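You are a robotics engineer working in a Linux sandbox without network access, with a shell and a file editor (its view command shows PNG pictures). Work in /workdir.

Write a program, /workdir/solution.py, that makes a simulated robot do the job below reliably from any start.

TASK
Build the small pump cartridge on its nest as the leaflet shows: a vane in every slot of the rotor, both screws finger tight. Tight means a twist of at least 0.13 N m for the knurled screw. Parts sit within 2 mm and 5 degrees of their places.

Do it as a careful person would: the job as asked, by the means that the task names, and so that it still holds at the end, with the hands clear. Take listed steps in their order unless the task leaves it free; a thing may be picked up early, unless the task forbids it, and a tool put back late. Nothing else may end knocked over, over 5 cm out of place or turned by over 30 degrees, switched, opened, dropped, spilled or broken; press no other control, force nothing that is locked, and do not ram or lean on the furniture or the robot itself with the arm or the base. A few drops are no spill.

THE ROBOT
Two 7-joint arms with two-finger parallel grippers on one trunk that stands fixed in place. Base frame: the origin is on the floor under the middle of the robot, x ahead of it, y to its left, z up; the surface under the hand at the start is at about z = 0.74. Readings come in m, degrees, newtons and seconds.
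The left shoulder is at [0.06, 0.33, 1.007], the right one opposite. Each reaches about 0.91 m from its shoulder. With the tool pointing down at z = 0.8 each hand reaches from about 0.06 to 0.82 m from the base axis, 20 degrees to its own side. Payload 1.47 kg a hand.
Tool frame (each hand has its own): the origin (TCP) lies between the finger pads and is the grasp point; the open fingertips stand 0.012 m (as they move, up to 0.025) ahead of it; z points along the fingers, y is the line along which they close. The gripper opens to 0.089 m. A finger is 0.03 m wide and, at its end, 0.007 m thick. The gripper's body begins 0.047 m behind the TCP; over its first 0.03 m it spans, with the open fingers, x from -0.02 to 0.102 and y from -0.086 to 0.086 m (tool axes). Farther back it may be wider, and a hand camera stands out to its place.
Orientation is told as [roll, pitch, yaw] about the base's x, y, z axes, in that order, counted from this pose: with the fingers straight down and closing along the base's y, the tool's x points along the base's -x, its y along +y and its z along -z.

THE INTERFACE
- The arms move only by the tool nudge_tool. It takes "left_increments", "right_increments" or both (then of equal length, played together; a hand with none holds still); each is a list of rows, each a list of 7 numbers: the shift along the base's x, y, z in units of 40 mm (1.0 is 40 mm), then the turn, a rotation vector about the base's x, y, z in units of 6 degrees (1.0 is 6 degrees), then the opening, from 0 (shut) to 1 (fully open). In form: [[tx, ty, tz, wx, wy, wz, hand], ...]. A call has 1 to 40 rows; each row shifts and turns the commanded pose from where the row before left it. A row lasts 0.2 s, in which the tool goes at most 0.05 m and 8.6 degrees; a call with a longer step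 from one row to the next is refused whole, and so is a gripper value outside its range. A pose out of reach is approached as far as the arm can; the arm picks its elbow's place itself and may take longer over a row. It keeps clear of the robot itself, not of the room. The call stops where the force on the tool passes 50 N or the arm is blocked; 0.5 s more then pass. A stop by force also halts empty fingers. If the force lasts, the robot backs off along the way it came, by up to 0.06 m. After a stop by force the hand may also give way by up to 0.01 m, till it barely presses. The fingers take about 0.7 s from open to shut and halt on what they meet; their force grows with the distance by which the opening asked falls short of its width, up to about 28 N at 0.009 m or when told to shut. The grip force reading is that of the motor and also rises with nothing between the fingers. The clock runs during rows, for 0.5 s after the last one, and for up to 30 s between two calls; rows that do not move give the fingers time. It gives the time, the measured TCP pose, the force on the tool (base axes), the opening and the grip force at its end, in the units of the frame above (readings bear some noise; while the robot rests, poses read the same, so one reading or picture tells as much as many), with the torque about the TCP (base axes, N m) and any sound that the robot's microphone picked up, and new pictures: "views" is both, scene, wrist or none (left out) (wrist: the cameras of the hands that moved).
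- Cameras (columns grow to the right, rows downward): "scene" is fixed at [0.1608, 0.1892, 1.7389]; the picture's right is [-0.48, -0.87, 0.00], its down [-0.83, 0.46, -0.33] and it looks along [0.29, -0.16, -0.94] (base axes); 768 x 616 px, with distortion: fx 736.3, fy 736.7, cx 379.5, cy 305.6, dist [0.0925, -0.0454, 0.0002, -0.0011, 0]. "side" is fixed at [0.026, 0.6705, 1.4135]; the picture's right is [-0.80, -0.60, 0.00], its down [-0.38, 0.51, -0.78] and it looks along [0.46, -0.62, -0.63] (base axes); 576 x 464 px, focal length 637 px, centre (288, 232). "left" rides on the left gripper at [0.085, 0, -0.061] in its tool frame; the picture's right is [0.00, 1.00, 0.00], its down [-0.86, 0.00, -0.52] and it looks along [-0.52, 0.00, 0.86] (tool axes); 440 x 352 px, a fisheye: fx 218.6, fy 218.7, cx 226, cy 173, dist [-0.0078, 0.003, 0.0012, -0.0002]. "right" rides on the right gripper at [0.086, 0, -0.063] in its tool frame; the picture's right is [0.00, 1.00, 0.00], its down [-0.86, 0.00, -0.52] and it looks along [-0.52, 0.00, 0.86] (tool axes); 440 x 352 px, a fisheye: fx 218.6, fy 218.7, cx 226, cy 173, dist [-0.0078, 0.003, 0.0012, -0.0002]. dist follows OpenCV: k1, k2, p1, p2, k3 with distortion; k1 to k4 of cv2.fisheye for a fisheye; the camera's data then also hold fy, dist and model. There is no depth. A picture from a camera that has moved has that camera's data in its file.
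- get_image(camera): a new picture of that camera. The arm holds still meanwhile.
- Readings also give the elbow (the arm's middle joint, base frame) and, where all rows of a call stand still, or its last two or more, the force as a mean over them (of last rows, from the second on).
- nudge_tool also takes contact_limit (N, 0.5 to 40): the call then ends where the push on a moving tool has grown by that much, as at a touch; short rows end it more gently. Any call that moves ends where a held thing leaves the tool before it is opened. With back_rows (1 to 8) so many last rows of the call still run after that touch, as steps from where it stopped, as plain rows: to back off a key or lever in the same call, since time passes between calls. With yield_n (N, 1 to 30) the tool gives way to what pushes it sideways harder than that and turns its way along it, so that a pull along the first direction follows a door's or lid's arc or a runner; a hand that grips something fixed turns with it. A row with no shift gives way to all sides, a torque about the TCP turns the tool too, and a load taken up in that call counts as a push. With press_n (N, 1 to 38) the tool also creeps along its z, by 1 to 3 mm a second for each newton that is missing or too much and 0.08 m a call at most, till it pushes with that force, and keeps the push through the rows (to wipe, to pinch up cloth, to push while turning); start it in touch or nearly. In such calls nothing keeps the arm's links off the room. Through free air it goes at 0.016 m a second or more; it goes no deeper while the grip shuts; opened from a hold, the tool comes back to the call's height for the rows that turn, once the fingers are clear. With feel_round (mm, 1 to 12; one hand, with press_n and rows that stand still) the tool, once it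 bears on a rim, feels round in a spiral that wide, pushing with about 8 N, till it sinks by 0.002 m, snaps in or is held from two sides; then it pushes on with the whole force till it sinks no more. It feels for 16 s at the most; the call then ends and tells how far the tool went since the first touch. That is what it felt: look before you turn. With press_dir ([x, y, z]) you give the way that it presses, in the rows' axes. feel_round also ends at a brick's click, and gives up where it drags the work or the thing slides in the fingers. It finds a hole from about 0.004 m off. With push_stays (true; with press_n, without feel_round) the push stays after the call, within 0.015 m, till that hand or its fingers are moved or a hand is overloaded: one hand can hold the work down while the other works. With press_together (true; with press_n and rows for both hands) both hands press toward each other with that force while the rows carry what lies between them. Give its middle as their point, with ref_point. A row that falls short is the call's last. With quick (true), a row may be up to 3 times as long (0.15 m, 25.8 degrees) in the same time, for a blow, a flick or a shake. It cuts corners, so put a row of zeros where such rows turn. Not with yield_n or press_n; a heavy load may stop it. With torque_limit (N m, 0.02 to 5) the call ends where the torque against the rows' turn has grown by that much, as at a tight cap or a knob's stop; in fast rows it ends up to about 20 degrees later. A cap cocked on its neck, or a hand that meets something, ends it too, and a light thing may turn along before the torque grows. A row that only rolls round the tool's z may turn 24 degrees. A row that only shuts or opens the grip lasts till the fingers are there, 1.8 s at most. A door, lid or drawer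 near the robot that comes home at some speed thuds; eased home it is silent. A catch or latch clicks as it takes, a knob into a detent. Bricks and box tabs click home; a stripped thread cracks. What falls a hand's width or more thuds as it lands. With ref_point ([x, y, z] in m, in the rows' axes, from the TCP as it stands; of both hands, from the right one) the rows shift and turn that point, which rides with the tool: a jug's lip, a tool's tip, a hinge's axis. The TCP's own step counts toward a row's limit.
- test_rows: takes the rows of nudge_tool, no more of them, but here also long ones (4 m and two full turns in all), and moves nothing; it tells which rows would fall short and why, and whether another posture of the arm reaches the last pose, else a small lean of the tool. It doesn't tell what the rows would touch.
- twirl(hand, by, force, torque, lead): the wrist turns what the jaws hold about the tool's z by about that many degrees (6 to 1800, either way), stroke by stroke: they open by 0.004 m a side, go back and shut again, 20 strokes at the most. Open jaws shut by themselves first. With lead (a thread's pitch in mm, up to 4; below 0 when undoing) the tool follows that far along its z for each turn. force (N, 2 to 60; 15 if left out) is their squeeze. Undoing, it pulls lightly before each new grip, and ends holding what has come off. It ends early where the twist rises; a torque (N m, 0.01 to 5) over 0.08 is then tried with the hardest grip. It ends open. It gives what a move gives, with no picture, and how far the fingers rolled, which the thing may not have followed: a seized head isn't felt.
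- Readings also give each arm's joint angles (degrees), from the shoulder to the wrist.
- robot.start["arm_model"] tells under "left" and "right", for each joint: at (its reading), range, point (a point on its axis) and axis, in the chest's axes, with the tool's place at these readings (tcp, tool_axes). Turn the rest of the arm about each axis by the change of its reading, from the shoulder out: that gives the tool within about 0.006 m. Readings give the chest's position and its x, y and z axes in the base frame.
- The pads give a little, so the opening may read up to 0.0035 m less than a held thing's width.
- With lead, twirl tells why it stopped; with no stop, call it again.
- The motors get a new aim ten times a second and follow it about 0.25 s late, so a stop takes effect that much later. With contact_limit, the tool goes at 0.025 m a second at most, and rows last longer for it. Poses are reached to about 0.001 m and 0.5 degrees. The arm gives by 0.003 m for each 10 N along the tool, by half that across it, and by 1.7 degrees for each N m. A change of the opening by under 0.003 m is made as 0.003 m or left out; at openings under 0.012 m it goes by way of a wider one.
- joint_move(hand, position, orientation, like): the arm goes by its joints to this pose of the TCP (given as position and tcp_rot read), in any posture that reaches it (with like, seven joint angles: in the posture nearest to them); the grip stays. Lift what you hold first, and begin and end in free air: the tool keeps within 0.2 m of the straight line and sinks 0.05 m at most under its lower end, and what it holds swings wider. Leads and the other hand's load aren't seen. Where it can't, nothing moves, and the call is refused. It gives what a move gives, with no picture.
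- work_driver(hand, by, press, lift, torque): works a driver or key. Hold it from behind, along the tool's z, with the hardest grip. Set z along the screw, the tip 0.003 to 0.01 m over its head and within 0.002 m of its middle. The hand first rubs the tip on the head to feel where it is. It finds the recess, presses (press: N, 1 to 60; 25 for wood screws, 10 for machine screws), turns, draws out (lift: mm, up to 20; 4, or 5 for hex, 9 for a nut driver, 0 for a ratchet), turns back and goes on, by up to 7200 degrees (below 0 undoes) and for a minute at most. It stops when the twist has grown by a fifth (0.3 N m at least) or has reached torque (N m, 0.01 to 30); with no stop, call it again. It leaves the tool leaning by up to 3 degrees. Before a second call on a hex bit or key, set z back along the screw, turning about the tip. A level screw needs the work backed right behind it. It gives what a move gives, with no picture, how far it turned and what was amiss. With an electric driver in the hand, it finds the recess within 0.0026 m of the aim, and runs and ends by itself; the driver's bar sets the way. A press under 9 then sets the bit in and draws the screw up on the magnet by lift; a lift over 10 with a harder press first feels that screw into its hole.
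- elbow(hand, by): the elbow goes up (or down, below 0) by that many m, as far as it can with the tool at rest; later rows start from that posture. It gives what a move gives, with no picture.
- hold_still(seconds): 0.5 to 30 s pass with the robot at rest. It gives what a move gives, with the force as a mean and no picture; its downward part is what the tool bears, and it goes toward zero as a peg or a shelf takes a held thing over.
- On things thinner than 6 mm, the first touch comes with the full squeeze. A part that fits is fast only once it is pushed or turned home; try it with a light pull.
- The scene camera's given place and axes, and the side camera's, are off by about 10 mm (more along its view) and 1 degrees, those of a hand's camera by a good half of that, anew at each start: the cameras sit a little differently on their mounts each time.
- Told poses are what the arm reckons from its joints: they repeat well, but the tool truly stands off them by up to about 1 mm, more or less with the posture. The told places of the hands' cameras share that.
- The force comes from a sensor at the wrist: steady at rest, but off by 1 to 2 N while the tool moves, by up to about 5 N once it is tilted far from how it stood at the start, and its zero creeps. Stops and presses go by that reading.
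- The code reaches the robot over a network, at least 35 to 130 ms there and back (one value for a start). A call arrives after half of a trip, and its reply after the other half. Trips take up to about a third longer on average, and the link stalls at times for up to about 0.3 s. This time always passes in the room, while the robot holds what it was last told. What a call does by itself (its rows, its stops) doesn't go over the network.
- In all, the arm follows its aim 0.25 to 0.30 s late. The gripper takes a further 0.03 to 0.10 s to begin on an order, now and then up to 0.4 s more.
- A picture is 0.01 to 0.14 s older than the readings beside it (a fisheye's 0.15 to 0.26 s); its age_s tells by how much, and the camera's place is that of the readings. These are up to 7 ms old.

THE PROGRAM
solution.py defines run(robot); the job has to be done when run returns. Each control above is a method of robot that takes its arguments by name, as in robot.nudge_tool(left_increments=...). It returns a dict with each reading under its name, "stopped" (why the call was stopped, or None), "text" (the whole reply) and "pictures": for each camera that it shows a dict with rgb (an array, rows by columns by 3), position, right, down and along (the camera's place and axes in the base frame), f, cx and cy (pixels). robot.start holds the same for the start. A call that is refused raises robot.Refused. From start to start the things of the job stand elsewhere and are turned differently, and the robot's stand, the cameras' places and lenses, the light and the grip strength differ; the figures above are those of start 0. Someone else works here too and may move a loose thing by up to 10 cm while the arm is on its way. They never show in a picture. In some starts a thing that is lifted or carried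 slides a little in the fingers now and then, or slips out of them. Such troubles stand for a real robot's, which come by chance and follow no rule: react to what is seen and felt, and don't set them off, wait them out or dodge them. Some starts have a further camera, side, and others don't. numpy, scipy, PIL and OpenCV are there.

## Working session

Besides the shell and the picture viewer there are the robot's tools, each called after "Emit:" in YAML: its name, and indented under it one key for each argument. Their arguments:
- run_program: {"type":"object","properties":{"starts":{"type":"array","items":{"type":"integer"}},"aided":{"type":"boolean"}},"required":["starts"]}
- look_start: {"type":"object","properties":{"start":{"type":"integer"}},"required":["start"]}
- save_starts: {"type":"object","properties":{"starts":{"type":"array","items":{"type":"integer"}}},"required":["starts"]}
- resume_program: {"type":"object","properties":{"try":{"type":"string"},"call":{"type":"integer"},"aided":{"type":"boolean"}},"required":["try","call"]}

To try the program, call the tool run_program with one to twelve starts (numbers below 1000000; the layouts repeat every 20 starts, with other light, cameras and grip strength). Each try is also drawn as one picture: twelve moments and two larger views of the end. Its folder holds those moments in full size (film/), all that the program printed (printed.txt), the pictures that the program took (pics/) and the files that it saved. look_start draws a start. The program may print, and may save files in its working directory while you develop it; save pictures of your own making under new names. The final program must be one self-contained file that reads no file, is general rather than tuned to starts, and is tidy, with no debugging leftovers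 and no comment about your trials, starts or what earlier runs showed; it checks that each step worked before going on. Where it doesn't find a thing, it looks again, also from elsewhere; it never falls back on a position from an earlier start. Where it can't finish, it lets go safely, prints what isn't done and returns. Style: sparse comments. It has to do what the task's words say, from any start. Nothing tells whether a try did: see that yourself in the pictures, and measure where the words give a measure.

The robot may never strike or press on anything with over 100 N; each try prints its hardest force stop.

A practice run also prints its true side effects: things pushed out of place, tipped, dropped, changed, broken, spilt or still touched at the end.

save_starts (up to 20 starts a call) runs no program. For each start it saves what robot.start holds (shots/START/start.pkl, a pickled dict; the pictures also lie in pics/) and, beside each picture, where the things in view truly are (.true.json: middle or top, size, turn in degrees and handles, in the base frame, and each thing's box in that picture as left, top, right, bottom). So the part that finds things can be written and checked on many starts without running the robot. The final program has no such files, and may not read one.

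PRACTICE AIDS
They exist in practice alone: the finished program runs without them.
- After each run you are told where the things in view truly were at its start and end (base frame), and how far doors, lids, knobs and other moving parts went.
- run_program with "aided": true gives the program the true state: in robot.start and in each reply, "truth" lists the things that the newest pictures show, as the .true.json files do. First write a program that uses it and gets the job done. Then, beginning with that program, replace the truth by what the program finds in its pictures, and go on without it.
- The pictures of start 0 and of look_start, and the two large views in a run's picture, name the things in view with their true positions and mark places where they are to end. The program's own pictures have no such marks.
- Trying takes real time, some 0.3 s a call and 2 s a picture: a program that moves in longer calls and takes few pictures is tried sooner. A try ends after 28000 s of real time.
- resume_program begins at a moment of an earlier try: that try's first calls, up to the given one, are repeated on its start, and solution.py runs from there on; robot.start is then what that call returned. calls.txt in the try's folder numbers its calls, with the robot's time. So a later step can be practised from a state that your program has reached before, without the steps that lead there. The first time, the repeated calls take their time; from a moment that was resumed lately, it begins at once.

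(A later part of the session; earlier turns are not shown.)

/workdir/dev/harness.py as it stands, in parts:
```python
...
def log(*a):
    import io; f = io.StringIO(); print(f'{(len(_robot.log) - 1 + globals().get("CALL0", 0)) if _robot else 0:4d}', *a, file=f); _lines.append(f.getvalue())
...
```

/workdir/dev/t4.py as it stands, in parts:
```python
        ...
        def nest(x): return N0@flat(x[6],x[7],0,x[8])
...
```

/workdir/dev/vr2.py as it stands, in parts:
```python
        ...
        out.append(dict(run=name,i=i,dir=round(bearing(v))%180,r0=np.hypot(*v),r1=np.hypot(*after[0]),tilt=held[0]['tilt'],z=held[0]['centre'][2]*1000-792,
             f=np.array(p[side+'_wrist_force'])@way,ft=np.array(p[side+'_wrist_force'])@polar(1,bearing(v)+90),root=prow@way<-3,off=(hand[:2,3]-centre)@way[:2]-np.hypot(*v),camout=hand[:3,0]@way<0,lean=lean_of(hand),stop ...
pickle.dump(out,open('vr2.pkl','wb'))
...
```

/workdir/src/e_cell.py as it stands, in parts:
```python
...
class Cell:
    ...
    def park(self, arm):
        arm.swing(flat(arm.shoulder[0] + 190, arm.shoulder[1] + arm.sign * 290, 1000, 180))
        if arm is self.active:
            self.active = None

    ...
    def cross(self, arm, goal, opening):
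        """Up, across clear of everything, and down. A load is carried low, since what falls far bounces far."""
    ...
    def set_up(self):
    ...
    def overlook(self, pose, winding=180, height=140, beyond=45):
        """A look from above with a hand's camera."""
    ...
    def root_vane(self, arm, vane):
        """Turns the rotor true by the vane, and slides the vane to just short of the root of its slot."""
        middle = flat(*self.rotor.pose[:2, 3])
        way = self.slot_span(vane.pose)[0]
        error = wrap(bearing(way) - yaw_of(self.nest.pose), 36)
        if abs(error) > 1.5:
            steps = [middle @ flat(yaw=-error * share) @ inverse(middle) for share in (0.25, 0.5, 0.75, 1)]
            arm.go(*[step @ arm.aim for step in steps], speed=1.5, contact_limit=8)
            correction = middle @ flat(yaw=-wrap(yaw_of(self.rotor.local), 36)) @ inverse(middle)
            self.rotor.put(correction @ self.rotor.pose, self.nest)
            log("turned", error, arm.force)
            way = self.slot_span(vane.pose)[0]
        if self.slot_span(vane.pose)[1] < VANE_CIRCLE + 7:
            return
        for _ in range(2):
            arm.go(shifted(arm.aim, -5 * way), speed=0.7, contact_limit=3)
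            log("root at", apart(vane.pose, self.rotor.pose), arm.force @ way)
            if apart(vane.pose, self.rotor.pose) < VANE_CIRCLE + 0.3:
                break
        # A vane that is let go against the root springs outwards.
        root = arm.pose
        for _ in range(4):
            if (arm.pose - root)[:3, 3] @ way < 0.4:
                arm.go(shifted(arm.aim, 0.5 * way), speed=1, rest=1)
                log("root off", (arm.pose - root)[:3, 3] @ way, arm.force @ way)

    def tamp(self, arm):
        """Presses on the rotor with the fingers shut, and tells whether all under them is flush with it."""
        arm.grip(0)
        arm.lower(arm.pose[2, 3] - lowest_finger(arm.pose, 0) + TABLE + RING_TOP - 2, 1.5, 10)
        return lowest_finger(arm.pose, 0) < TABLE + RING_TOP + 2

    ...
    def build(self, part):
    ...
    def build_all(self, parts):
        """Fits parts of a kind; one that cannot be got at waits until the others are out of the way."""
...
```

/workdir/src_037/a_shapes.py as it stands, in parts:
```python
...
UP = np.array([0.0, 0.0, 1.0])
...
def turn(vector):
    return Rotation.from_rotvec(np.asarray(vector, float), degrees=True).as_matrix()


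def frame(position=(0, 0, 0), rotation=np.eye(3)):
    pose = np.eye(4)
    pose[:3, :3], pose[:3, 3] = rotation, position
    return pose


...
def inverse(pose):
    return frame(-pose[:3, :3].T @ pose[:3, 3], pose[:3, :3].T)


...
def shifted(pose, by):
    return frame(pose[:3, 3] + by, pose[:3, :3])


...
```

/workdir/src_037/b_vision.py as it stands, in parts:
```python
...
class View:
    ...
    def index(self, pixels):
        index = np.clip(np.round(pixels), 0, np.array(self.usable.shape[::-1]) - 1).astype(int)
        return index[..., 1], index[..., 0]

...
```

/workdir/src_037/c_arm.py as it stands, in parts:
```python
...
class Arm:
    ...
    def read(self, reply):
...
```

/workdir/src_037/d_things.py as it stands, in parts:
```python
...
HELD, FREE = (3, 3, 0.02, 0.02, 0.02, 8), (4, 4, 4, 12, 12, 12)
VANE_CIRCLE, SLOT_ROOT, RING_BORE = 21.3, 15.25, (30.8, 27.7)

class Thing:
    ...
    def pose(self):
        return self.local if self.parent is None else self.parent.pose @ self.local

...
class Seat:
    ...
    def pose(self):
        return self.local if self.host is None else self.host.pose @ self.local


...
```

View /workdir/dev/v/m78.png

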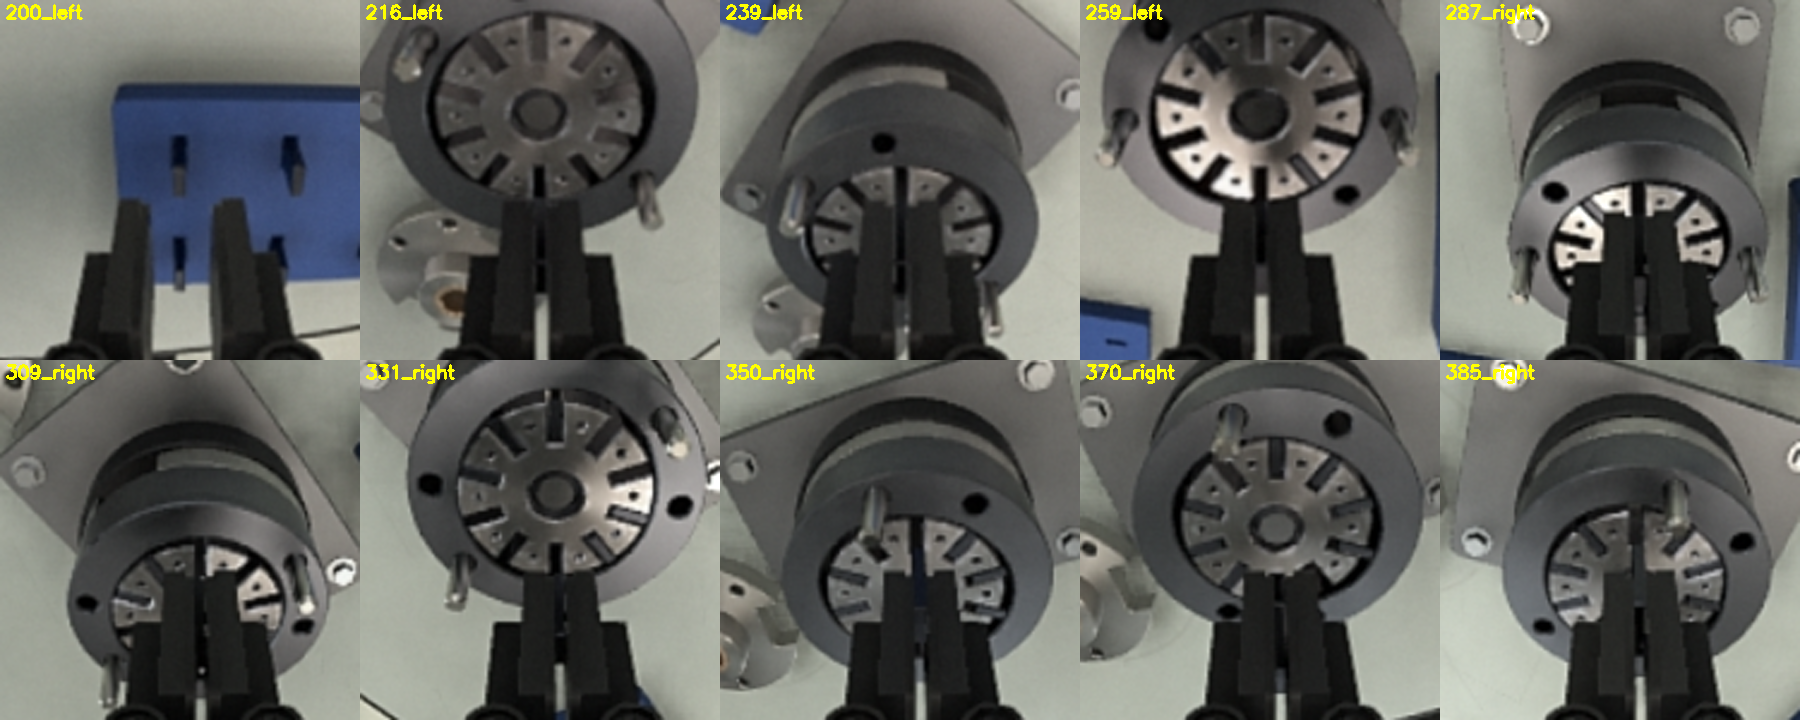

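```bash
cd /workdir; for s in 77 78; do echo "== $s"; cat runs/037_start$s/calls.txt | awk '{d=$2-p; p=$2; if (NR>170 && NR<425) { if (substr($4,1,3)=="get") printf "\n%s: ", $1; else printf "%s%.1f ", (substr($4,1,3)=="joi"?"J":""), d}}'; echo; done; grep -h "root off" runs/036_*/log.txt | awk '{print $4}' | python3 -c "
import sys,numpy as np
v=np.array([float(x) for x in sys.stdin]); print(np.histogram(v,np.arange(-0.3,2.1,0.1)))"
```

```text
== 77
1.1 1.0 1.0 1.8 1.6 1.4 1.4 1.6 2.2 
180: 3.0 
182: 2.9 
184: 1.4 2.2 1.4 2.0 3.3 
190: 1.8 1.1 1.0 1.0 1.0 1.0 2.4 0.8 0.8 1.4 1.4 
202: 1.8 1.0 1.0 1.0 1.1 2.4 1.4 1.4 1.2 2.2 3.5 
214: 1.4 2.2 1.4 2.0 4.4 
220: 1.9 1.0 1.0 1.0 1.0 2.4 1.4 1.4 2.0 1.1 1.0 1.4 1.2 2.2 4.9 
236: 1.4 2.2 1.4 2.0 3.8 
242: 1.8 1.0 1.0 2.9 1.8 1.4 1.4 1.3 2.2 3.7 
253: 1.4 2.3 1.6 2.0 4.4 
259: 1.9 1.0 1.0 1.0 1.0 1.0 1.0 2.4 1.4 2.1 1.0 1.0 1.4 1.3 2.2 4.8 
276: 1.4 2.3 1.6 2.0 4.4 
282: 1.9 1.0 2.4 1.4 2.3 1.1 1.0 1.4 1.2 2.2 3.9 
294: 1.5 2.2 1.4 2.0 3.4 
300: 1.8 2.4 0.8 0.9 1.4 1.4 1.2 2.2 3.5 
310: 1.4 2.2 1.4 2.0 3.7 
316: 1.8 1.0 1.1 1.0 2.4 1.4 2.5 1.0 1.0 1.4 1.2 2.3 3.8 
330: 1.4 2.2 1.5 2.0 4.0 
336: 1.9 2.2 1.4 2.3 1.1 1.0 1.4 1.2 2.2 7.5 1.4 
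348: 1.4 2.2 1.4 2.0 4.0 
354: 1.8 2.4 1.3 1.4 2.1 1.0 1.0 1.4 1.3 2.2 6.0 
366: 1.4 2.2 1.4 2.0 4.5 
372: 1.6 1.0 1.0 1.0 2.4 1.2 1.7 1.0 1.0 1.4 1.2 2.2 4.5 
386: 1.8 2.0 1.6 1.6 
391: 4.3 
393: 1.8 2.2 2.0 1.1 1.0 1.7 1.4 1.3 1.4 2.2 
404: 1.6 J2.8 J4.1 2.2 
409: 2.2 2.5 1.4 2.2 4.4 
415: 1.6 1.0 1.0 1.0 1.0 1.0 1.1 2.3 3.9 
== 78

171: 1.4 2.2 1.6 2.0 3.6 
177: 1.8 1.0 1.0 2.4 0.8 0.8 1.4 1.4 
186: 1.9 1.0 0.9 1.0 1.0 2.4 0.8 0.8 2.7 1.4 1.6 1.2 2.2 3.5 
201: 1.4 2.2 1.5 2.0 3.6 
207: 1.8 1.0 1.0 1.0 2.4 2.0 0.8 1.4 1.4 1.2 2.2 3.5 
220: 1.4 2.2 1.4 2.0 4.4 
226: 1.9 0.9 1.0 1.0 1.0 1.0 2.4 1.4 2.1 1.0 1.0 1.0 1.4 1.2 2.2 1.4 J4.2 J3.1 2.3 
246: 1.4 2.2 1.4 2.0 4.4 
252: 1.6 1.0 0.9 2.4 1.4 1.4 2.2 1.0 1.0 1.4 1.2 2.2 4.6 
266: 1.5 2.2 1.3 2.0 4.6 
272: 1.8 1.0 1.0 1.0 1.0 2.4 1.2 1.7 1.0 1.0 1.4 1.2 2.2 3.9 
287: 1.4 2.2 1.4 2.0 3.4 
293: 1.9 2.3 1.4 1.4 2.0 1.0 1.0 1.3 1.2 2.2 3.9 
305: 1.5 2.1 1.4 2.0 3.8 
311: 1.6 1.0 1.0 1.0 1.0 1.0 2.4 1.1 1.4 1.2 2.2 3.7 
324: 1.4 2.4 1.6 2.0 4.0 
330: 1.8 2.2 1.4 1.4 1.2 2.2 3.8 
338: 1.5 2.1 1.4 2.0 4.4 
344: 1.9 1.0 2.4 1.4 1.9 1.0 1.8 1.4 1.1 2.2 4.1 
356: 1.4 2.2 1.4 2.0 4.4 
362: 1.8 1.0 2.4 1.4 1.3 2.3 1.0 1.0 1.4 1.2 2.2 3.2 
375: 1.7 2.0 1.4 1.6 
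380: 3.1 
382: 1.7 0.9 2.5 2.1 1.8 1.3 2.2 
390: 3.8 
392: 1.5 2.3 1.4 2.2 3.4 
398: 1.8 1.0 1.0 1.1 2.4 3.8 1.5 1.4 2.4 6.8 
409: 1.4 2.4 1.4 2.2 3.2 
415: 1.6 1.0 1.0 1.0 1.0 1.0 1.0 2.4 3.8 
(array([ 0,  1, 43, 10,  1,  4,  2,  7,  1,  4,  8,  9, 12,  9,  4,  8,  5,
        1,  3,  0,  0,  0,  1]), array([-3.00000000e-01, -2.00000000e-01, -1.00000000e-01,  5.55111512e-17,
        1.00000000e-01,  2.00000000e-01,  3.00000000e-01,  4.00000000e-01,
        5.00000000e-01,  6.00000000e-01,  7.00000000e-01,  8.00000000e-01,
        9.00000000e-01,  1.00000000e+00,  1.10000000e+00,  1.20000000e+00,
        1.30000000e+00,  1.40000000e+00,  1.50000000e+00,  1.60000000e+00,
        1.70000000e+00,  1.80000000e+00,  1.90000000e+00,  2.00000000e+00]))
```

```bash
cd /workdir; cat > solution.py <<'P'
import numpy as np
def show(tag, r, side, c):
    vs=[(round(float(np.hypot(1000*t['centre'][0]-c[0],1000*t['centre'][1]-c[1])),1),t['centre'],t['yaw'],t['tilt']) for t in r.get('truth',[]) if 'vane' in t['name'] and t['centre'][0]<0.545 and t['centre'][1]<-0.012]
    print(tag, r[side+'_position'], r[side+'_tcp_rot'], 'F', r[side+'_wrist_force'], 'T', r[side+'_wrist_torque'], 'w', r[side+'_gripper_width'], vs, r.get('stopped'))
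def run(robot):
    side='right'; c=(550,0)
    show('start', robot.start, side, c)
    show('still', robot.nudge_tool(right_increments=[[0,0,0,0,0,0,0]]*3, views='wrist'), side, c)
    show('open', robot.nudge_tool(right_increments=[[0,0,0,0,0,0,14/88.8]]*3, views='wrist'), side, c)
    show('shut', robot.nudge_tool(right_increments=[[0,0,0,0,0,0,0]]*2, views='wrist'), side, c)
    show('up', robot.nudge_tool(right_increments=[[0,0,0.25,0,0,0,14/88.8]]*4, views='wrist'), side, c)
P
```

```text
(no output)
```

Emit:
resume_program:
  try: "037_start78"
  call: 370
  aided: true

```text
start 78: the program ran to its end; ended at 676 s after 4 calls; force stops 0; side effects: none; picture: runs/038_start78/film.png
truly, at the start (base frame, m): outlet plate middle [0.433, -0.031, 0.75], turned 14.0 degrees; small cam ring middle [0.657, 0.296, 0.752], turned -53.0 degrees; slotted rotor middle [0.648, 0.135, 0.752], turned -57.0 degrees; small vane middle [0.431, -0.16, 0.757], turned -9.0 degrees; small vane middle [0.426, -0.193, 0.757], turned -9.0 degrees; small vane middle [0.42, -0.227, 0.757], turned -9.0 degrees; small vane middle [0.415, -0.26, 0.757], turned -9.0 degrees; small vane middle [0.41, -0.294, 0.757], turned -9.0 degrees; small vane middle [0.471, -0.166, 0.757], turned -9.0 degrees; small vane middle [0.465, -0.199, 0.757], turned -9.0 degrees; small vane middle [0.46, -0.233, 0.757], turned -9.0 degrees; small vane middle [0.454, -0.267, 0.757], turned -9.0 degrees; small vane middle [0.449, -0.3, 0.757], turned -9.0 degrees; inlet cover middle [0.512, 0.116, 0.753], turned 85.0 degrees; short dowel middle [0.646, -0.026, 0.771], turned -80.0 degrees; short dowel middle [0.654, -0.066, 0.771], turned -80.0 degrees
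truly, at the end (base frame, m): outlet plate middle [0.55, -0.001, 0.77], turned 90.0 degrees; small cam ring middle [0.55, -0.001, 0.792], turned -90.0 degrees; slotted rotor middle [0.55, 0.0, 0.792], turned -90.0 degrees; small vane middle [0.536, -0.02, 0.792], turned 54.0 degrees; small vane middle [0.572, -0.007, 0.792], turned -18.0 degrees; small vane middle [0.53, 0.007, 0.792], turned -19.0 degrees; small vane middle [0.57, 0.006, 0.792], turned 19.0 degrees; small vane middle [0.53, -0.007, 0.792], turned 19.0 degrees; small vane middle [0.538, 0.017, 0.792], turned -55.0 degrees; small vane middle [0.563, -0.018, 0.792], turned -54.0 degrees; small vane middle [0.55, -0.023, 0.792], turned 90.0 degrees; small vane middle [0.55, 0.022, 0.792], turned 88.0 degrees; small vane middle [0.563, 0.017, 0.792], turned 54.0 degrees; inlet cover middle [0.512, 0.116, 0.753], turned 85.0 degrees; short dowel middle [0.515, -0.001, 0.797], turned -30.0 degrees; short dowel middle [0.586, 0.0, 0.798], turned -1.0 degrees
start [0.5389, -0.0038, 0.8297] [-0.1, -0.2, -160.9] F [-0.4, 0.6, -0.6] T [-0.05, -0.02, 0.0] w 0.0037 [(24.4, [0.536, -0.02, 0.792], 54.0, 0)] None
still [0.5389, -0.0037, 0.8297] [-0.1, -0.2, -160.9] F [-0.3, 0.3, -0.6] T [-0.05, -0.02, 0.0] w 0.0037 [(24.4, [0.536, -0.02, 0.792], 54.0, 0)] None
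open [0.539, -0.0037, 0.8299] [-0.1, -0.2, -160.9] F [0.0, 0.3, 0.4] T [-0.03, -0.02, -0.01] w 0.0141 [(24.4, [0.536, -0.02, 0.792], 54.0, 0)] None
shut [0.5387, -0.0037, 0.8299] [-0.1, -0.2, -160.9] F [-0.1, 0.4, -0.5] T [-0.06, -0.01, 0.0] w 0.0 [(24.4, [0.536, -0.02, 0.792], 54.0, 0)] None
up [0.5388, -0.0031, 0.8699] [-0.1, -0.1, -160.8] F [-0.3, 0.2, -0.6] T [-0.03, -0.04, -0.01] w 0.0141 [(24.4, [0.536, -0.02, 0.792], 54.0, 0)] None
```

Emit:
resume_program:
  try: "037_start78"
  call: 300
  aided: true

```text
start 78: the program ran to its end; ended at 558 s after 4 calls; force stops 0; side effects: none; picture: runs/039_start78/film.png
truly, at the start (base frame, m): outlet plate middle [0.433, -0.031, 0.75], turned 14.0 degrees; small cam ring middle [0.657, 0.296, 0.752], turned -53.0 degrees; slotted rotor middle [0.648, 0.135, 0.752], turned -57.0 degrees; small vane middle [0.431, -0.16, 0.757], turned -9.0 degrees; small vane middle [0.426, -0.193, 0.757], turned -9.0 degrees; small vane middle [0.42, -0.227, 0.757], turned -9.0 degrees; small vane middle [0.415, -0.26, 0.757], turned -9.0 degrees; small vane middle [0.41, -0.294, 0.757], turned -9.0 degrees; small vane middle [0.471, -0.166, 0.757], turned -9.0 degrees; small vane middle [0.465, -0.199, 0.757], turned -9.0 degrees; small vane middle [0.46, -0.233, 0.757], turned -9.0 degrees; small vane middle [0.454, -0.267, 0.757], turned -9.0 degrees; small vane middle [0.449, -0.3, 0.757], turned -9.0 degrees; inlet cover middle [0.512, 0.116, 0.753], turned 85.0 degrees; short dowel middle [0.646, -0.026, 0.771], turned -80.0 degrees; short dowel middle [0.654, -0.066, 0.771], turned -80.0 degrees
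truly, at the end (base frame, m): outlet plate middle [0.55, -0.001, 0.77], turned 90.0 degrees; small cam ring middle [0.55, -0.001, 0.792], turned -90.0 degrees; slotted rotor middle [0.55, 0.0, 0.792], turned -90.0 degrees; small vane middle [0.537, -0.017, 0.792], turned 54.0 degrees; small vane middle [0.426, -0.193, 0.757], turned -9.0 degrees; small vane middle [0.42, -0.227, 0.757], turned -9.0 degrees; small vane middle [0.415, -0.26, 0.757], turned -9.0 degrees; small vane middle [0.409, -0.294, 0.757], turned -9.0 degrees; small vane middle [0.538, 0.017, 0.792], turned -55.0 degrees; small vane middle [0.563, -0.018, 0.792], turned -55.0 degrees; small vane middle [0.55, -0.023, 0.792], turned 89.0 degrees; small vane middle [0.551, 0.022, 0.792], turned 87.0 degrees; small vane middle [0.563, 0.017, 0.792], turned 53.0 degrees; inlet cover middle [0.512, 0.116, 0.753], turned 85.0 degrees; short dowel middle [0.515, -0.001, 0.797], turned -30.0 degrees; short dowel middle [0.586, 0.0, 0.798], turned -1.0 degrees
start [0.5373, -0.0178, 0.8298] [0.0, -0.1, -126.3] F [-0.3, 0.4, -0.3] T [-0.07, -0.03, -0.01] w 0.0037 [(21.6, [0.538, -0.018, 0.806], 54.0, 0), (229.4, [0.426, -0.193, 0.757], -9.0, 0), (261.6, [0.42, -0.227, 0.757], -9.0, 0), (293.0, [0.415, -0.26, 0.757], -9.0, 0), (326.1, [0.409, -0.294, 0.757], -9.0, 0)] None
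still [0.5373, -0.0178, 0.8298] [0.0, -0.1, -126.3] F [-0.3, 0.3, -0.4] T [-0.06, -0.04, -0.01] w 0.0037 [(21.6, [0.538, -0.018, 0.806], 54.0, 0), (229.4, [0.426, -0.193, 0.757], -9.0, 0), (261.6, [0.42, -0.227, 0.757], -9.0, 0), (293.0, [0.415, -0.26, 0.757], -9.0, 0), (326.1, [0.409, -0.294, 0.757], -9.0, 0)] None
open [0.5373, -0.0178, 0.83] [0.0, -0.1, -126.3] F [-0.2, 0.3, 0.0] T [-0.03, -0.02, -0.01] w 0.0141 [(21.4, [0.537, -0.017, 0.792], 54.0, 0), (229.4, [0.426, -0.193, 0.757], -9.0, 0), (261.6, [0.42, -0.227, 0.757], -9.0, 0), (293.0, [0.415, -0.26, 0.757], -9.0, 0), (326.1, [0.409, -0.294, 0.757], -9.0, 0)] None
shut [0.5373, -0.0178, 0.8299] [0.0, -0.1, -126.3] F [-0.2, 0.3, -0.4] T [-0.05, -0.02, -0.01] w 0.0 [(21.4, [0.537, -0.017, 0.792], 54.0, 0), (229.4, [0.426, -0.193, 0.757], -9.0, 0), (261.6, [0.42, -0.227, 0.757], -9.0, 0), (293.0, [0.415, -0.26, 0.757], -9.0, 0), (326.1, [0.409, -0.294, 0.757], -9.0, 0)] None
up [0.5369, -0.0167, 0.8693] [0.0, -0.1, -126.3] F [-0.2, 0.4, -0.6] T [-0.06, -0.01, -0.01] w 0.0141 [(21.4, [0.537, -0.017, 0.792], 54.0, 0), (229.4, [0.426, -0.193, 0.757], -9.0, 0), (261.6, [0.42, -0.227, 0.757], -9.0, 0), (293.0, [0.415, -0.26, 0.757], -9.0, 0), (326.1, [0.409, -0.294, 0.757], -9.0, 0)] None
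```

```bash
cd /workdir; cat > solution.py <<'P'
import numpy as np
def show(tag, r, side, c):
    vs=[(round(float(np.hypot(1000*t['centre'][0]-c[0],1000*t['centre'][1]-c[1])),1),t['centre'],t['yaw'],t['tilt']) for t in r.get('truth',[]) if 'vane' in t['name'] and 0.52<t['centre'][0]<0.545 and t['centre'][1]<-0.012]
    print(tag, r[side+'_position'], 'F', r[side+'_wrist_force'], 'w', r[side+'_gripper_width'], vs, r.get('stopped'))
def run(robot):
    side='right'; c=(550,0)
    show('open', robot.nudge_tool(right_increments=[[0,0,0,0,0,0,14/88.8]]*3), side, c)
    show('shut', robot.nudge_tool(right_increments=[[0,0,0,0,0,0,0]]*2), side, c)
    show('up', robot.nudge_tool(right_increments=[[0,0,0.25,0,0,0,14/88.8]]*4, views='wrist'), side, c)
P
```

```text
(no output)
```

Emit:
resume_program:
  try: "037_start78"
  call: 300
  aided: true

```text
start 78: the program ran to its end; ended at 556 s after 3 calls; force stops 0; side effects: none; picture: runs/040_start78/film.png
truly, at the start (base frame, m): outlet plate middle [0.433, -0.031, 0.75], turned 14.0 degrees; small cam ring middle [0.657, 0.296, 0.752], turned -53.0 degrees; slotted rotor middle [0.648, 0.135, 0.752], turned -57.0 degrees; small vane middle [0.431, -0.16, 0.757], turned -9.0 degrees; small vane middle [0.426, -0.193, 0.757], turned -9.0 degrees; small vane middle [0.42, -0.227, 0.757], turned -9.0 degrees; small vane middle [0.415, -0.26, 0.757], turned -9.0 degrees; small vane middle [0.41, -0.294, 0.757], turned -9.0 degrees; small vane middle [0.471, -0.166, 0.757], turned -9.0 degrees; small vane middle [0.465, -0.199, 0.757], turned -9.0 degrees; small vane middle [0.46, -0.233, 0.757], turned -9.0 degrees; small vane middle [0.454, -0.267, 0.757], turned -9.0 degrees; small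 vane middle [0.449, -0.3, 0.757], turned -9.0 degrees; inlet cover middle [0.512, 0.116, 0.753], turned 85.0 degrees; short dowel middle [0.646, -0.026, 0.771], turned -80.0 degrees; short dowel middle [0.654, -0.066, 0.771], turned -80.0 degrees
truly, at the end (base frame, m): outlet plate middle [0.55, -0.001, 0.77], turned 90.0 degrees; small cam ring middle [0.55, -0.001, 0.792], turned -90.0 degrees; slotted rotor middle [0.55, 0.0, 0.792], turned -90.0 degrees; small vane middle [0.535, -0.02, 0.792], turned 54.0 degrees; small vane middle [0.426, -0.193, 0.757], turned -9.0 degrees; small vane middle [0.42, -0.227, 0.757], turned -9.0 degrees; small vane middle [0.415, -0.26, 0.757], turned -9.0 degrees; small vane middle [0.409, -0.294, 0.757], turned -9.0 degrees; small vane middle [0.538, 0.017, 0.792], turned -55.0 degrees; small vane middle [0.563, -0.018, 0.792], turned -55.0 degrees; small vane middle [0.55, -0.023, 0.792], turned 89.0 degrees; small vane middle [0.551, 0.022, 0.792], turned 87.0 degrees; small vane middle [0.563, 0.017, 0.792], turned 53.0 degrees; inlet cover middle [0.512, 0.116, 0.753], turned 85.0 degrees; short dowel middle [0.515, -0.001, 0.797], turned -30.0 degrees; short dowel middle [0.586, 0.0, 0.798], turned -1.0 degrees
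open [0.5373, -0.0178, 0.83] F [-0.1, 0.3, 0.0] w 0.0141 [(25.0, [0.535, -0.02, 0.792], 54.0, 0)] None
shut [0.5373, -0.0178, 0.8299] F [0.0, 0.1, -0.3] w 0.0 [(25.0, [0.535, -0.02, 0.792], 54.0, 0)] None
up [0.5374, -0.0177, 0.8698] F [-0.2, 0.1, -0.3] w 0.0141 [(25.0, [0.535, -0.02, 0.792], 54.0, 0)] None
```

```bash
cd /workdir; cat > dev/t_tilt.py <<'P'
import numpy as np
def show(tag, r, side, c):
    vs=[(round(float(np.hypot(1000*t['centre'][0]-c[0],1000*t['centre'][1]-c[1])),1),t['centre'],t['yaw'],t['tilt']) for t in r.get('truth',[]) if 'vane' in t['name'] and 0.52<t['centre'][0]<0.545 and t['centre'][1]<-0.012]
    print(tag, r[side+'_position'], r[side+'_tcp_rot'], 'F', r[side+'_wrist_force'], 'w', r[side+'_gripper_width'], vs, r.get('stopped'))
def run(robot):
    side='right'; c=(550,0); a=np.array([0.809,-0.588,0])*TILT/6/2
    show('tilt', robot.nudge_tool(right_increments=[[0,0,0.25/40,*a,0]]*2+[[0]*7], ref_point=[0,0,PIVOT]), side, c)
    show('open', robot.nudge_tool(right_increments=[[0,0,0,0,0,0,14/88.8]]*3), side, c)
P
(echo "TILT=-2.0; PIVOT=-0.024"; cat dev/t_tilt.py) > solution.py
```

```text
(no output)
```

Emit:
resume_program:
  try: "037_start78"
  call: 300
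  aided: true

```text
start 78: the program ran to its end; ended at 555 s after 2 calls; force stops 0; side effects: vc rotor is still touched; picture: runs/041_start78/film.png
truly, at the start (base frame, m): outlet plate middle [0.433, -0.031, 0.75], turned 14.0 degrees; small cam ring middle [0.657, 0.296, 0.752], turned -53.0 degrees; slotted rotor middle [0.648, 0.135, 0.752], turned -57.0 degrees; small vane middle [0.431, -0.16, 0.757], turned -9.0 degrees; small vane middle [0.426, -0.193, 0.757], turned -9.0 degrees; small vane middle [0.42, -0.227, 0.757], turned -9.0 degrees; small vane middle [0.415, -0.26, 0.757], turned -9.0 degrees; small vane middle [0.41, -0.294, 0.757], turned -9.0 degrees; small vane middle [0.471, -0.166, 0.757], turned -9.0 degrees; small vane middle [0.465, -0.199, 0.757], turned -9.0 degrees; small vane middle [0.46, -0.233, 0.757], turned -9.0 degrees; small vane middle [0.454, -0.267, 0.757], turned -9.0 degrees; small vane middle [0.449, -0.3, 0.757], turned -9.0 degrees; inlet cover middle [0.512, 0.116, 0.753], turned 85.0 degrees; short dowel middle [0.646, -0.026, 0.771], turned -80.0 degrees; short dowel middle [0.654, -0.066, 0.771], turned -80.0 degrees
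truly, at the end (base frame, m): outlet plate middle [0.55, -0.001, 0.77], turned 90.0 degrees; small cam ring middle [0.55, -0.001, 0.792], turned -90.0 degrees; slotted rotor middle [0.55, 0.0, 0.792], turned -90.0 degrees; small vane middle [0.537, -0.018, 0.792], turned 52.0 degrees; small vane middle [0.426, -0.193, 0.757], turned -9.0 degrees; small vane middle [0.42, -0.227, 0.757], turned -9.0 degrees; small vane middle [0.415, -0.26, 0.757], turned -9.0 degrees; small vane middle [0.409, -0.294, 0.757], turned -9.0 degrees; small vane middle [0.538, 0.017, 0.792], turned -55.0 degrees; small vane middle [0.563, -0.018, 0.792], turned -54.0 degrees; small vane middle [0.551, 0.022, 0.792], turned 87.0 degrees; small vane middle [0.563, 0.017, 0.792], turned 53.0 degrees; inlet cover middle [0.512, 0.116, 0.753], turned 85.0 degrees; short dowel middle [0.515, -0.001, 0.797], turned -30.0 degrees; short dowel middle [0.586, 0.0, 0.798], turned -1.0 degrees; knurled screw middle [0.66, -0.105, 0.781], turned -80.0 degrees
tilt [0.5383, -0.0163, 0.8298] [-0.1, -1.9, -126.4] F [-1.4, -0.3, 0.1] w 0.0037 [(20.8, [0.538, -0.017, 0.806], 54.0, 2)] None
open [0.5378, -0.0157, 0.8304] [0.0, -1.8, -126.4] F [0.4, 0.6, 0.6] w 0.0141 [(22.2, [0.537, -0.018, 0.792], 52.0, 0)] None
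```

```bash
cd /workdir; (echo "TILT=2.0; PIVOT=-0.036"; cat dev/t_tilt.py) > solution.py
```

```text
(no output)
```

Emit:
resume_program:
  try: "037_start78"
  call: 300
  aided: true

```text
start 78: the program ran to its end; ended at 555 s after 2 calls; force stops 0; side effects: vc ring is still touched; picture: runs/042_start78/film.png
truly, at the start (base frame, m): outlet plate middle [0.433, -0.031, 0.75], turned 14.0 degrees; small cam ring middle [0.657, 0.296, 0.752], turned -53.0 degrees; slotted rotor middle [0.648, 0.135, 0.752], turned -57.0 degrees; small vane middle [0.431, -0.16, 0.757], turned -9.0 degrees; small vane middle [0.426, -0.193, 0.757], turned -9.0 degrees; small vane middle [0.42, -0.227, 0.757], turned -9.0 degrees; small vane middle [0.415, -0.26, 0.757], turned -9.0 degrees; small vane middle [0.41, -0.294, 0.757], turned -9.0 degrees; small vane middle [0.471, -0.166, 0.757], turned -9.0 degrees; small vane middle [0.465, -0.199, 0.757], turned -9.0 degrees; small vane middle [0.46, -0.233, 0.757], turned -9.0 degrees; small vane middle [0.454, -0.267, 0.757], turned -9.0 degrees; small vane middle [0.449, -0.3, 0.757], turned -9.0 degrees; inlet cover middle [0.512, 0.116, 0.753], turned 85.0 degrees; short dowel middle [0.646, -0.026, 0.771], turned -80.0 degrees; short dowel middle [0.654, -0.066, 0.771], turned -80.0 degrees
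truly, at the end (base frame, m): outlet plate middle [0.55, -0.001, 0.77], turned 90.0 degrees; small cam ring middle [0.55, -0.001, 0.792], turned -90.0 degrees; slotted rotor middle [0.55, 0.0, 0.792], turned -90.0 degrees; small vane middle [0.537, -0.018, 0.792], turned 53.0 degrees; small vane middle [0.426, -0.193, 0.757], turned -9.0 degrees; small vane middle [0.42, -0.227, 0.757], turned -9.0 degrees; small vane middle [0.415, -0.26, 0.757], turned -9.0 degrees; small vane middle [0.409, -0.294, 0.757], turned -9.0 degrees; small vane middle [0.538, 0.017, 0.792], turned -55.0 degrees; small vane middle [0.563, -0.018, 0.792], turned -54.0 degrees; small vane middle [0.551, 0.022, 0.792], turned 87.0 degrees; small vane middle [0.563, 0.017, 0.792], turned 53.0 degrees; inlet cover middle [0.512, 0.116, 0.753], turned 85.0 degrees; short dowel middle [0.515, -0.001, 0.797], turned -30.0 degrees; short dowel middle [0.586, 0.0, 0.798], turned -1.0 degrees; knurled screw middle [0.66, -0.105, 0.781], turned -80.0 degrees
tilt [0.5363, -0.0187, 0.83] [0.0, 2.0, -126.3] F [-0.3, 0.3, -0.6] w 0.0037 [(22.2, [0.537, -0.018, 0.806], 54.0, 2)] None
open [0.5364, -0.0185, 0.8304] [0.0, 2.0, -126.3] F [-0.5, 0.0, 1.9] w 0.0141 [(22.2, [0.537, -0.018, 0.792], 53.0, 0)] None
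```

```bash
cd /workdir; cat > dev/t_drag.py <<'P'
import numpy as np
def show(tag, r, side='right', c=(550,0)):
    vs=[(round(float(np.hypot(1000*t['centre'][0]-c[0],1000*t['centre'][1]-c[1])),1),t['centre'][2],t['yaw'],t['tilt']) for t in r.get('truth',[]) if 'vane' in t['name'] and 0.52<t['centre'][0]<0.545 and t['centre'][1]<-0.012]
    print(tag, r[side+'_position'], r[side+'_tcp_rot'], 'F', r[side+'_wrist_force'], vs, (r.get('stopped') or '')[:20])
    return r
def run(robot):
    go=lambda rows,**k: robot.nudge_tool(right_increments=[[float(v) for v in r] for r in rows], **k)
    way=np.array([-0.588,-0.809,0]); up=np.array([0,0,1.])
    mv=lambda d,n=1,w=(0,0,0): [[*(np.array(d)/40/n),*(np.array(w)/6/n),0]]*n
    show('open', go([[0,0,0,0,0,0,14/88.8]]*3))
    go([[0]*7]*2)
    for press in (0.8, 2.5):
        show('touch', go(mv(-4*up,4), contact_limit=2.5))
        show('press', go(mv(-press*up)+mv(0*up)))
        show('drag', go(mv(-5*way,5)+mv(0*up)))
        show('back', go(mv((3+press)*up,2)+mv(5*way)+mv(0*up), views='wrist'))
    go(mv(20*up,2))
P
cp dev/t_drag.py solution.py
```

```text
(no output)
```

Emit:
resume_program:
  try: "037_start78"
  call: 300
  aided: true

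```text
start 78: the program ran to its end; ended at 567 s after 11 calls; force stops 0; side effects: none; picture: runs/043_start78/film.png
truly, at the start (base frame, m): outlet plate middle [0.433, -0.031, 0.75], turned 14.0 degrees; small cam ring middle [0.657, 0.296, 0.752], turned -53.0 degrees; slotted rotor middle [0.648, 0.135, 0.752], turned -57.0 degrees; small vane middle [0.431, -0.16, 0.757], turned -9.0 degrees; small vane middle [0.426, -0.193, 0.757], turned -9.0 degrees; small vane middle [0.42, -0.227, 0.757], turned -9.0 degrees; small vane middle [0.415, -0.26, 0.757], turned -9.0 degrees; small vane middle [0.41, -0.294, 0.757], turned -9.0 degrees; small vane middle [0.471, -0.166, 0.757], turned -9.0 degrees; small vane middle [0.465, -0.199, 0.757], turned -9.0 degrees; small vane middle [0.46, -0.233, 0.757], turned -9.0 degrees; small vane middle [0.454, -0.267, 0.757], turned -9.0 degrees; small vane middle [0.449, -0.3, 0.757], turned -9.0 degrees; inlet cover middle [0.512, 0.116, 0.753], turned 85.0 degrees; short dowel middle [0.646, -0.026, 0.771], turned -80.0 degrees; short dowel middle [0.654, -0.066, 0.771], turned -80.0 degrees
truly, at the end (base frame, m): outlet plate middle [0.55, -0.001, 0.77], turned 90.0 degrees; small cam ring middle [0.55, -0.001, 0.792], turned -90.0 degrees; slotted rotor middle [0.55, 0.0, 0.792], turned -91.0 degrees; small vane middle [0.535, -0.02, 0.792], turned 54.0 degrees; small vane middle [0.426, -0.193, 0.757], turned -9.0 degrees; small vane middle [0.42, -0.227, 0.757], turned -9.0 degrees; small vane middle [0.415, -0.26, 0.757], turned -9.0 degrees; small vane middle [0.409, -0.294, 0.757], turned -9.0 degrees; small vane middle [0.538, 0.017, 0.792], turned -55.0 degrees; small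 vane middle [0.563, -0.018, 0.792], turned -55.0 degrees; small vane middle [0.55, -0.023, 0.792], turned 89.0 degrees; small vane middle [0.551, 0.022, 0.792], turned 87.0 degrees; small vane middle [0.563, 0.017, 0.792], turned 53.0 degrees; inlet cover middle [0.512, 0.116, 0.753], turned 85.0 degrees; short dowel middle [0.515, -0.001, 0.797], turned -30.0 degrees; short dowel middle [0.586, 0.0, 0.798], turned -1.0 degrees
open [0.5373, -0.0178, 0.83] [0.0, -0.1, -126.3] F [-0.1, 0.3, 0.0] [(25.0, 0.792, 54.0, 0)] 
touch [0.5373, -0.0177, 0.8292] [0.0, -0.2, -126.3] F [-0.1, 0.2, -0.1] [(25.0, 0.792, 54.0, 0)] stopped in row 3 (ri
press [0.5374, -0.0176, 0.8292] [0.0, -0.1, -126.3] F [-0.2, 0.1, 1.8] [(25.0, 0.792, 54.0, 0)] 
drag [0.5399, -0.0144, 0.829] [0.0, -0.3, -126.4] F [-0.7, -1.8, 3.3] [(25.0, 0.792, 54.0, 0)] 
back [0.5373, -0.0182, 0.8321] [0.0, -0.1, -126.3] F [-0.2, 0.2, -0.6] [] 
touch [0.5379, -0.0177, 0.8292] [0.0, -0.1, -126.3] F [-0.1, 0.4, -0.1] [] stopped in row 4 (ri
press [0.5379, -0.0177, 0.8292] [0.0, -0.2, -126.3] F [-1.3, -0.7, 3.2] [] 
drag [0.5401, -0.0145, 0.8289] [0.1, -0.2, -126.4] F [-0.8, -1.7, 4.1] [] 
back [0.5373, -0.0174, 0.8316] [0.0, -0.1, -126.3] F [-0.3, 0.2, -0.4] []
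```

```bash
cd /workdir; cat > dev/t_drag2.py <<'P'
import numpy as np
def show(tag, r, side='right', c=(550,0)):
    vs=[(round(float(np.hypot(1000*t['centre'][0]-c[0],1000*t['centre'][1]-c[1])),1),t['centre'][2],t['yaw'],t['tilt']) for t in r.get('truth',[]) if 'vane' in t['name'] and 0.52<t['centre'][0]<0.545 and t['centre'][1]<-0.012]
    print(tag, r[side+'_position'], r[side+'_tcp_rot'], 'F', r[side+'_wrist_force'], vs, (r.get('stopped') or '')[:20])
    return r
def run(robot):
    go=lambda rows,**k: robot.nudge_tool(right_increments=[[float(v) for v in r] for r in rows], **k)
    way=np.array([-0.588,-0.809,0]); up=np.array([0,0,1.]); t=np.cross(up,way)
    mv=lambda d,n=1,w=(0,0,0): [[*(np.array(d)/40/n),*(np.array(w)/6/n),0]]*n
    show('open', go([[0,0,0,0,0,0,14/88.8]]*3))
    go([[0]*7]*2)
    corner=15*way+7*t-24.3*up
    show('tilt', go(mv(4*up)+mv(-7.3*way-7*t,4,12*t-12*way)+mv(0*up,2), ref_point=(corner/1000).tolist()))
    for press in (1.0, 2.0):
        show('touch', go(mv(-8*up,8), contact_limit=2.5))
        show('press', go(mv(-press*up)+mv(0*up)))
        show('drag', go(mv(-2.5*way,3)+mv(0*up)))
        show('drag', go(mv(-2.5*way,3)+mv(0*up)))
        show('back', go(mv((4+press)*up,2)+mv(5*way)+mv(0*up)))
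    go(mv(20*up,2))
P
cp dev/t_drag2.py solution.py
```

```text
(no output)
```

Emit:
resume_program:
  try: "037_start78"
  call: 300
  aided: true

```text
start 78: the program ran to its end; ended at 573 s after 14 calls; force stops 0; side effects: none; picture: runs/044_start78/film.png
truly, at the start (base frame, m): outlet plate middle [0.433, -0.031, 0.75], turned 14.0 degrees; small cam ring middle [0.657, 0.296, 0.752], turned -53.0 degrees; slotted rotor middle [0.648, 0.135, 0.752], turned -57.0 degrees; small vane middle [0.431, -0.16, 0.757], turned -9.0 degrees; small vane middle [0.426, -0.193, 0.757], turned -9.0 degrees; small vane middle [0.42, -0.227, 0.757], turned -9.0 degrees; small vane middle [0.415, -0.26, 0.757], turned -9.0 degrees; small vane middle [0.41, -0.294, 0.757], turned -9.0 degrees; small vane middle [0.471, -0.166, 0.757], turned -9.0 degrees; small vane middle [0.465, -0.199, 0.757], turned -9.0 degrees; small vane middle [0.46, -0.233, 0.757], turned -9.0 degrees; small vane middle [0.454, -0.267, 0.757], turned -9.0 degrees; small vane middle [0.449, -0.3, 0.757], turned -9.0 degrees; inlet cover middle [0.512, 0.116, 0.753], turned 85.0 degrees; short dowel middle [0.646, -0.026, 0.771], turned -80.0 degrees; short dowel middle [0.654, -0.066, 0.771], turned -80.0 degrees
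truly, at the end (base frame, m): outlet plate middle [0.55, -0.001, 0.77], turned 90.0 degrees; small cam ring middle [0.55, -0.001, 0.792], turned -90.0 degrees; slotted rotor middle [0.55, 0.0, 0.792], turned -91.0 degrees; small vane middle [0.536, -0.019, 0.792], turned 53.0 degrees; small vane middle [0.426, -0.193, 0.757], turned -9.0 degrees; small vane middle [0.42, -0.227, 0.757], turned -9.0 degrees; small vane middle [0.415, -0.26, 0.757], turned -9.0 degrees; small vane middle [0.409, -0.294, 0.757], turned -9.0 degrees; small vane middle [0.538, 0.017, 0.792], turned -55.0 degrees; small vane middle [0.563, -0.018, 0.792], turned -55.0 degrees; small vane middle [0.55, -0.023, 0.792], turned 89.0 degrees; small vane middle [0.551, 0.022, 0.792], turned 87.0 degrees; small vane middle [0.563, 0.017, 0.792], turned 53.0 degrees; inlet cover middle [0.512, 0.116, 0.753], turned 85.0 degrees; short dowel middle [0.515, -0.001, 0.797], turned -30.0 degrees; short dowel middle [0.586, 0.0, 0.798], turned -1.0 degrees
open [0.5373, -0.0178, 0.83] [0.0, -0.1, -126.3] F [-0.1, 0.3, 0.0] [(25.0, 0.792, 54.0, 0)] 
tilt [0.5369, -0.0145, 0.837] [-12.2, 11.7, -127.5] F [0.1, 0.3, -0.3] [(25.0, 0.792, 54.0, 0)] 
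touch [0.5373, -0.0143, 0.831] [-12.2, 11.7, -127.5] F [0.0, 0.2, 0.1] [(25.0, 0.792, 54.0, 0)] stopped in row 8 (ri
press [0.5373, -0.0142, 0.831] [-12.2, 11.7, -127.5] F [-0.4, 0.2, 2.0] [(25.0, 0.792, 54.0, 0)] 
drag [0.5381, -0.0137, 0.831] [-12.2, 11.4, -127.6] F [-2.4, -1.8, 3.7] [(24.4, 0.792, 54.0, 0)] 
drag [0.5405, -0.0104, 0.8316] [-12.2, 11.6, -127.5] F [-0.7, -0.9, 3.1] [(22.2, 0.792, 52.0, 6)] 
back [0.537, -0.0143, 0.8351] [-12.2, 11.7, -127.5] F [0.0, 0.3, -0.2] [(23.6, 0.792, 53.0, 0)] 
touch [0.5373, -0.0144, 0.831] [-12.2, 11.7, -127.5] F [-0.2, 0.1, 0.0] [(24.4, 0.792, 53.0, 0)] stopped in row 7 (ri
press [0.5373, -0.0143, 0.8309] [-12.2, 11.7, -127.5] F [-1.3, -0.5, 3.2] [(23.6, 0.792, 53.0, 0)] 
drag [0.5382, -0.0135, 0.8311] [-12.2, 11.5, -127.5] F [-2.9, -2.6, 4.5] [(23.6, 0.792, 54.0, 0)] 
drag [0.541, -0.011, 0.8313] [-12.1, 11.6, -127.5] F [-0.8, -1.9, 3.9] [(23.0, 0.792, 53.0, 2)] 
back [0.5373, -0.0143, 0.8348] [-12.2, 11.7, -127.6] F [0.1, 0.4, -0.3] [(23.6, 0.792, 53.0, 0)]
```

```bash
cd /workdir; python3 - <<'P'
p='src/e_cell.py'; s=open(p).read()
a=s.index('        # A vane that is let go against the root'); b=s.index('    def tamp(')
new='''        root, foot = vane.pose, frame(vane.pose[:3, 3])
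        lean = foot @ frame(0.4 * way + 0.5 * UP, turn(VANE_LEAN * np.cross(UP, way))) @ inverse(foot)
        arm.go(lean @ arm.aim, speed=1, rest=1)
        log("root off", (vane.pose - root)[:3, 3] @ way, arm.force @ way, np.degrees(arm.pose[:3, 2] @ way))
        for _ in range(3):
            if (vane.pose - root)[:3, 3] @ way < 0.4:
                arm.go(shifted(arm.aim, 0.5 * way), speed=1, rest=1)
                log("root off", (vane.pose - root)[:3, 3] @ way, arm.force @ way, np.degrees(arm.pose[:3, 2] @ way))

'''
s=s[:a]+new+s[b:]
s=s.replace('''"""Turns the rotor true by the vane, and slides the vane to just short of the root of its slot."""''',
'''"""Turns the rotor true by the vane, and brings the vane just short of the root of its slot. There it is
        held leaning outwards, so that it lands on its outer corner and rocks towards the root."""''')
open(p,'w').write(s)
p='src/d_things.py'; s=open(p).read()
s=s.replace("VANE_CIRCLE, SLOT_ROOT, RING_BORE = 21.3, 15.25, (30.8, 27.7)","VANE_CIRCLE, VANE_LEAN, SLOT_ROOT, RING_BORE = 21.3, 1.3, 15.25, (30.8, 27.7)")
open(p,'w').write(s)
P
grep -n "^def frame" -A8 src/a_shapes.py; grep -n "^def turn" -A4 src/a_shapes.py
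cat > dev/v2.py <<'P'

MAXCALLS = 900
_root = Cell.root_vane
def _alt(self, arm, vane):
    global VANE_LEAN
    VANE_LEAN = -1.3 if len(self.fitted) % 3 == int(self.vane_tray.pose[0, 3]) % 3 else 1.3
    return _root(self, arm, vane)
Cell.root_vane = _alt
def run(robot):
    c = Cell(robot)
    c.set_up(); c.build(c.plate); c.build_all(c.dowels); c.build(c.ring); c.build(c.rotor); c.build_all(c.vanes)
    for w in (135, 225): c.overlook(c.nest.pose, w, 125, 10)
    c.park(c.active)
P
bash dev/build.sh dev/v2.py; sed -i 's/lean=lean_of(hand)/lean=np.degrees(hand[:3,2]@way)/' dev/vr2.py; cd dev; python3 vr2.py 023 024 026 027 028 029 030 032 033 036 | cut -c1-230
```

```text
23:def frame(position=(0, 0, 0), rotation=np.eye(3)):
24-    pose = np.eye(4)
25-    pose[:3, :3], pose[:3, 3] = rotation, position
26-    return pose
27-
28-
29-def flat(x=0.0, y=0.0, z=0.0, yaw=0.0):
30-    return frame((x, y, z), turn((0, 0, yaw)))
31-
19:def turn(vector):
20-    return Rotation.from_rotvec(np.asarray(vector, float), degrees=True).as_matrix()
21-
22-
23-def frame(position=(0, 0, 0), rotation=np.eye(3)):
397
root False 39 r0 [20.87 21.4  22.2 ] r1 [ 1 19 15  4  0  0  0] d [ 0  0  6 27  5  1  0  0]
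root True 120 r0 [19.92 20.81 21.19] r1 [ 3 85 15 11  6  0  0] d [ 0  0  0 57 46 10  4  3]
{'run': '023_start1', 'i': 331.0, 'dir': 17.0, 'r0': 20.9, 'r1': 24.0, 'tilt': 0.0, 'z': 14.0, 'f': 1.3, 'ft': 1.0, 'root': 1.0, 'off': -10.2, 'camout': 1.0, 'lean': 0.0, 'stop': 1.0}
{'run': '023_start13', 'i': 1490.0, 'dir': 53.0, 'r0': 20.0, 'r1': 23.6, 'tilt': 180.0, 'z': 14.0, 'f': 3.3, 'ft': 0.3, 'root': 1.0, 'off': 0.4, 'camout': 1.0, 'lean': -0.2, 'stop': 0.0}
{'run': '023_start9', 'i': 528.0, 'dir': 17.0, 'r0': 20.9, 'r1': 23.4, 'tilt': 0.0, 'z': 15.0, 'f': 1.3, 'ft': 0.6, 'root': 1.0, 'off': -11.9, 'camout': 1.0, 'lean': -5.9, 'stop': 1.0}
{'run': '024_start6', 'i': 325.0, 'dir': 55.0, 'r0': 20.8, 'r1': 23.6, 'tilt': 0.0, 'z': 14.0, 'f': 0.1, 'ft': -0.1, 'root': 1.0, 'off': -1.1, 'camout': 0.0, 'lean': 0.0, 'stop': 1.0}
{'run': '028_start11', 'i': 599.0, 'dir': 55.0, 'r0': 20.8, 'r1': 24.4, 'tilt': 0.0, 'z': 14.0, 'f': 1.7, 'ft': -1.2, 'root': 1.0, 'off': -0.1, 'camout': 1.0, 'lean': -0.2, 'stop': 1.0}
{'run': '028_start11', 'i': 635.0, 'dir': 20.0, 'r0': 20.2, 'r1': 24.4, 'tilt': 0.0, 'z': 14.0, 'f': -0.5, 'ft': 0.8, 'root': 1.0, 'off': -9.8, 'camout': 0.0, 'lean': 0.0, 'stop': 1.0}
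{'run': '028_start14', 'i': 494.0, 'dir': 14.0, 'r0': 20.6, 'r1': 23.8, 'tilt': 0.0, 'z': 15.0, 'f': 0.4, 'ft': -0.7, 'root': 1.0, 'off': -9.0, 'camout': 1.0, 'lean': 0.1, 'stop': 1.0}
```

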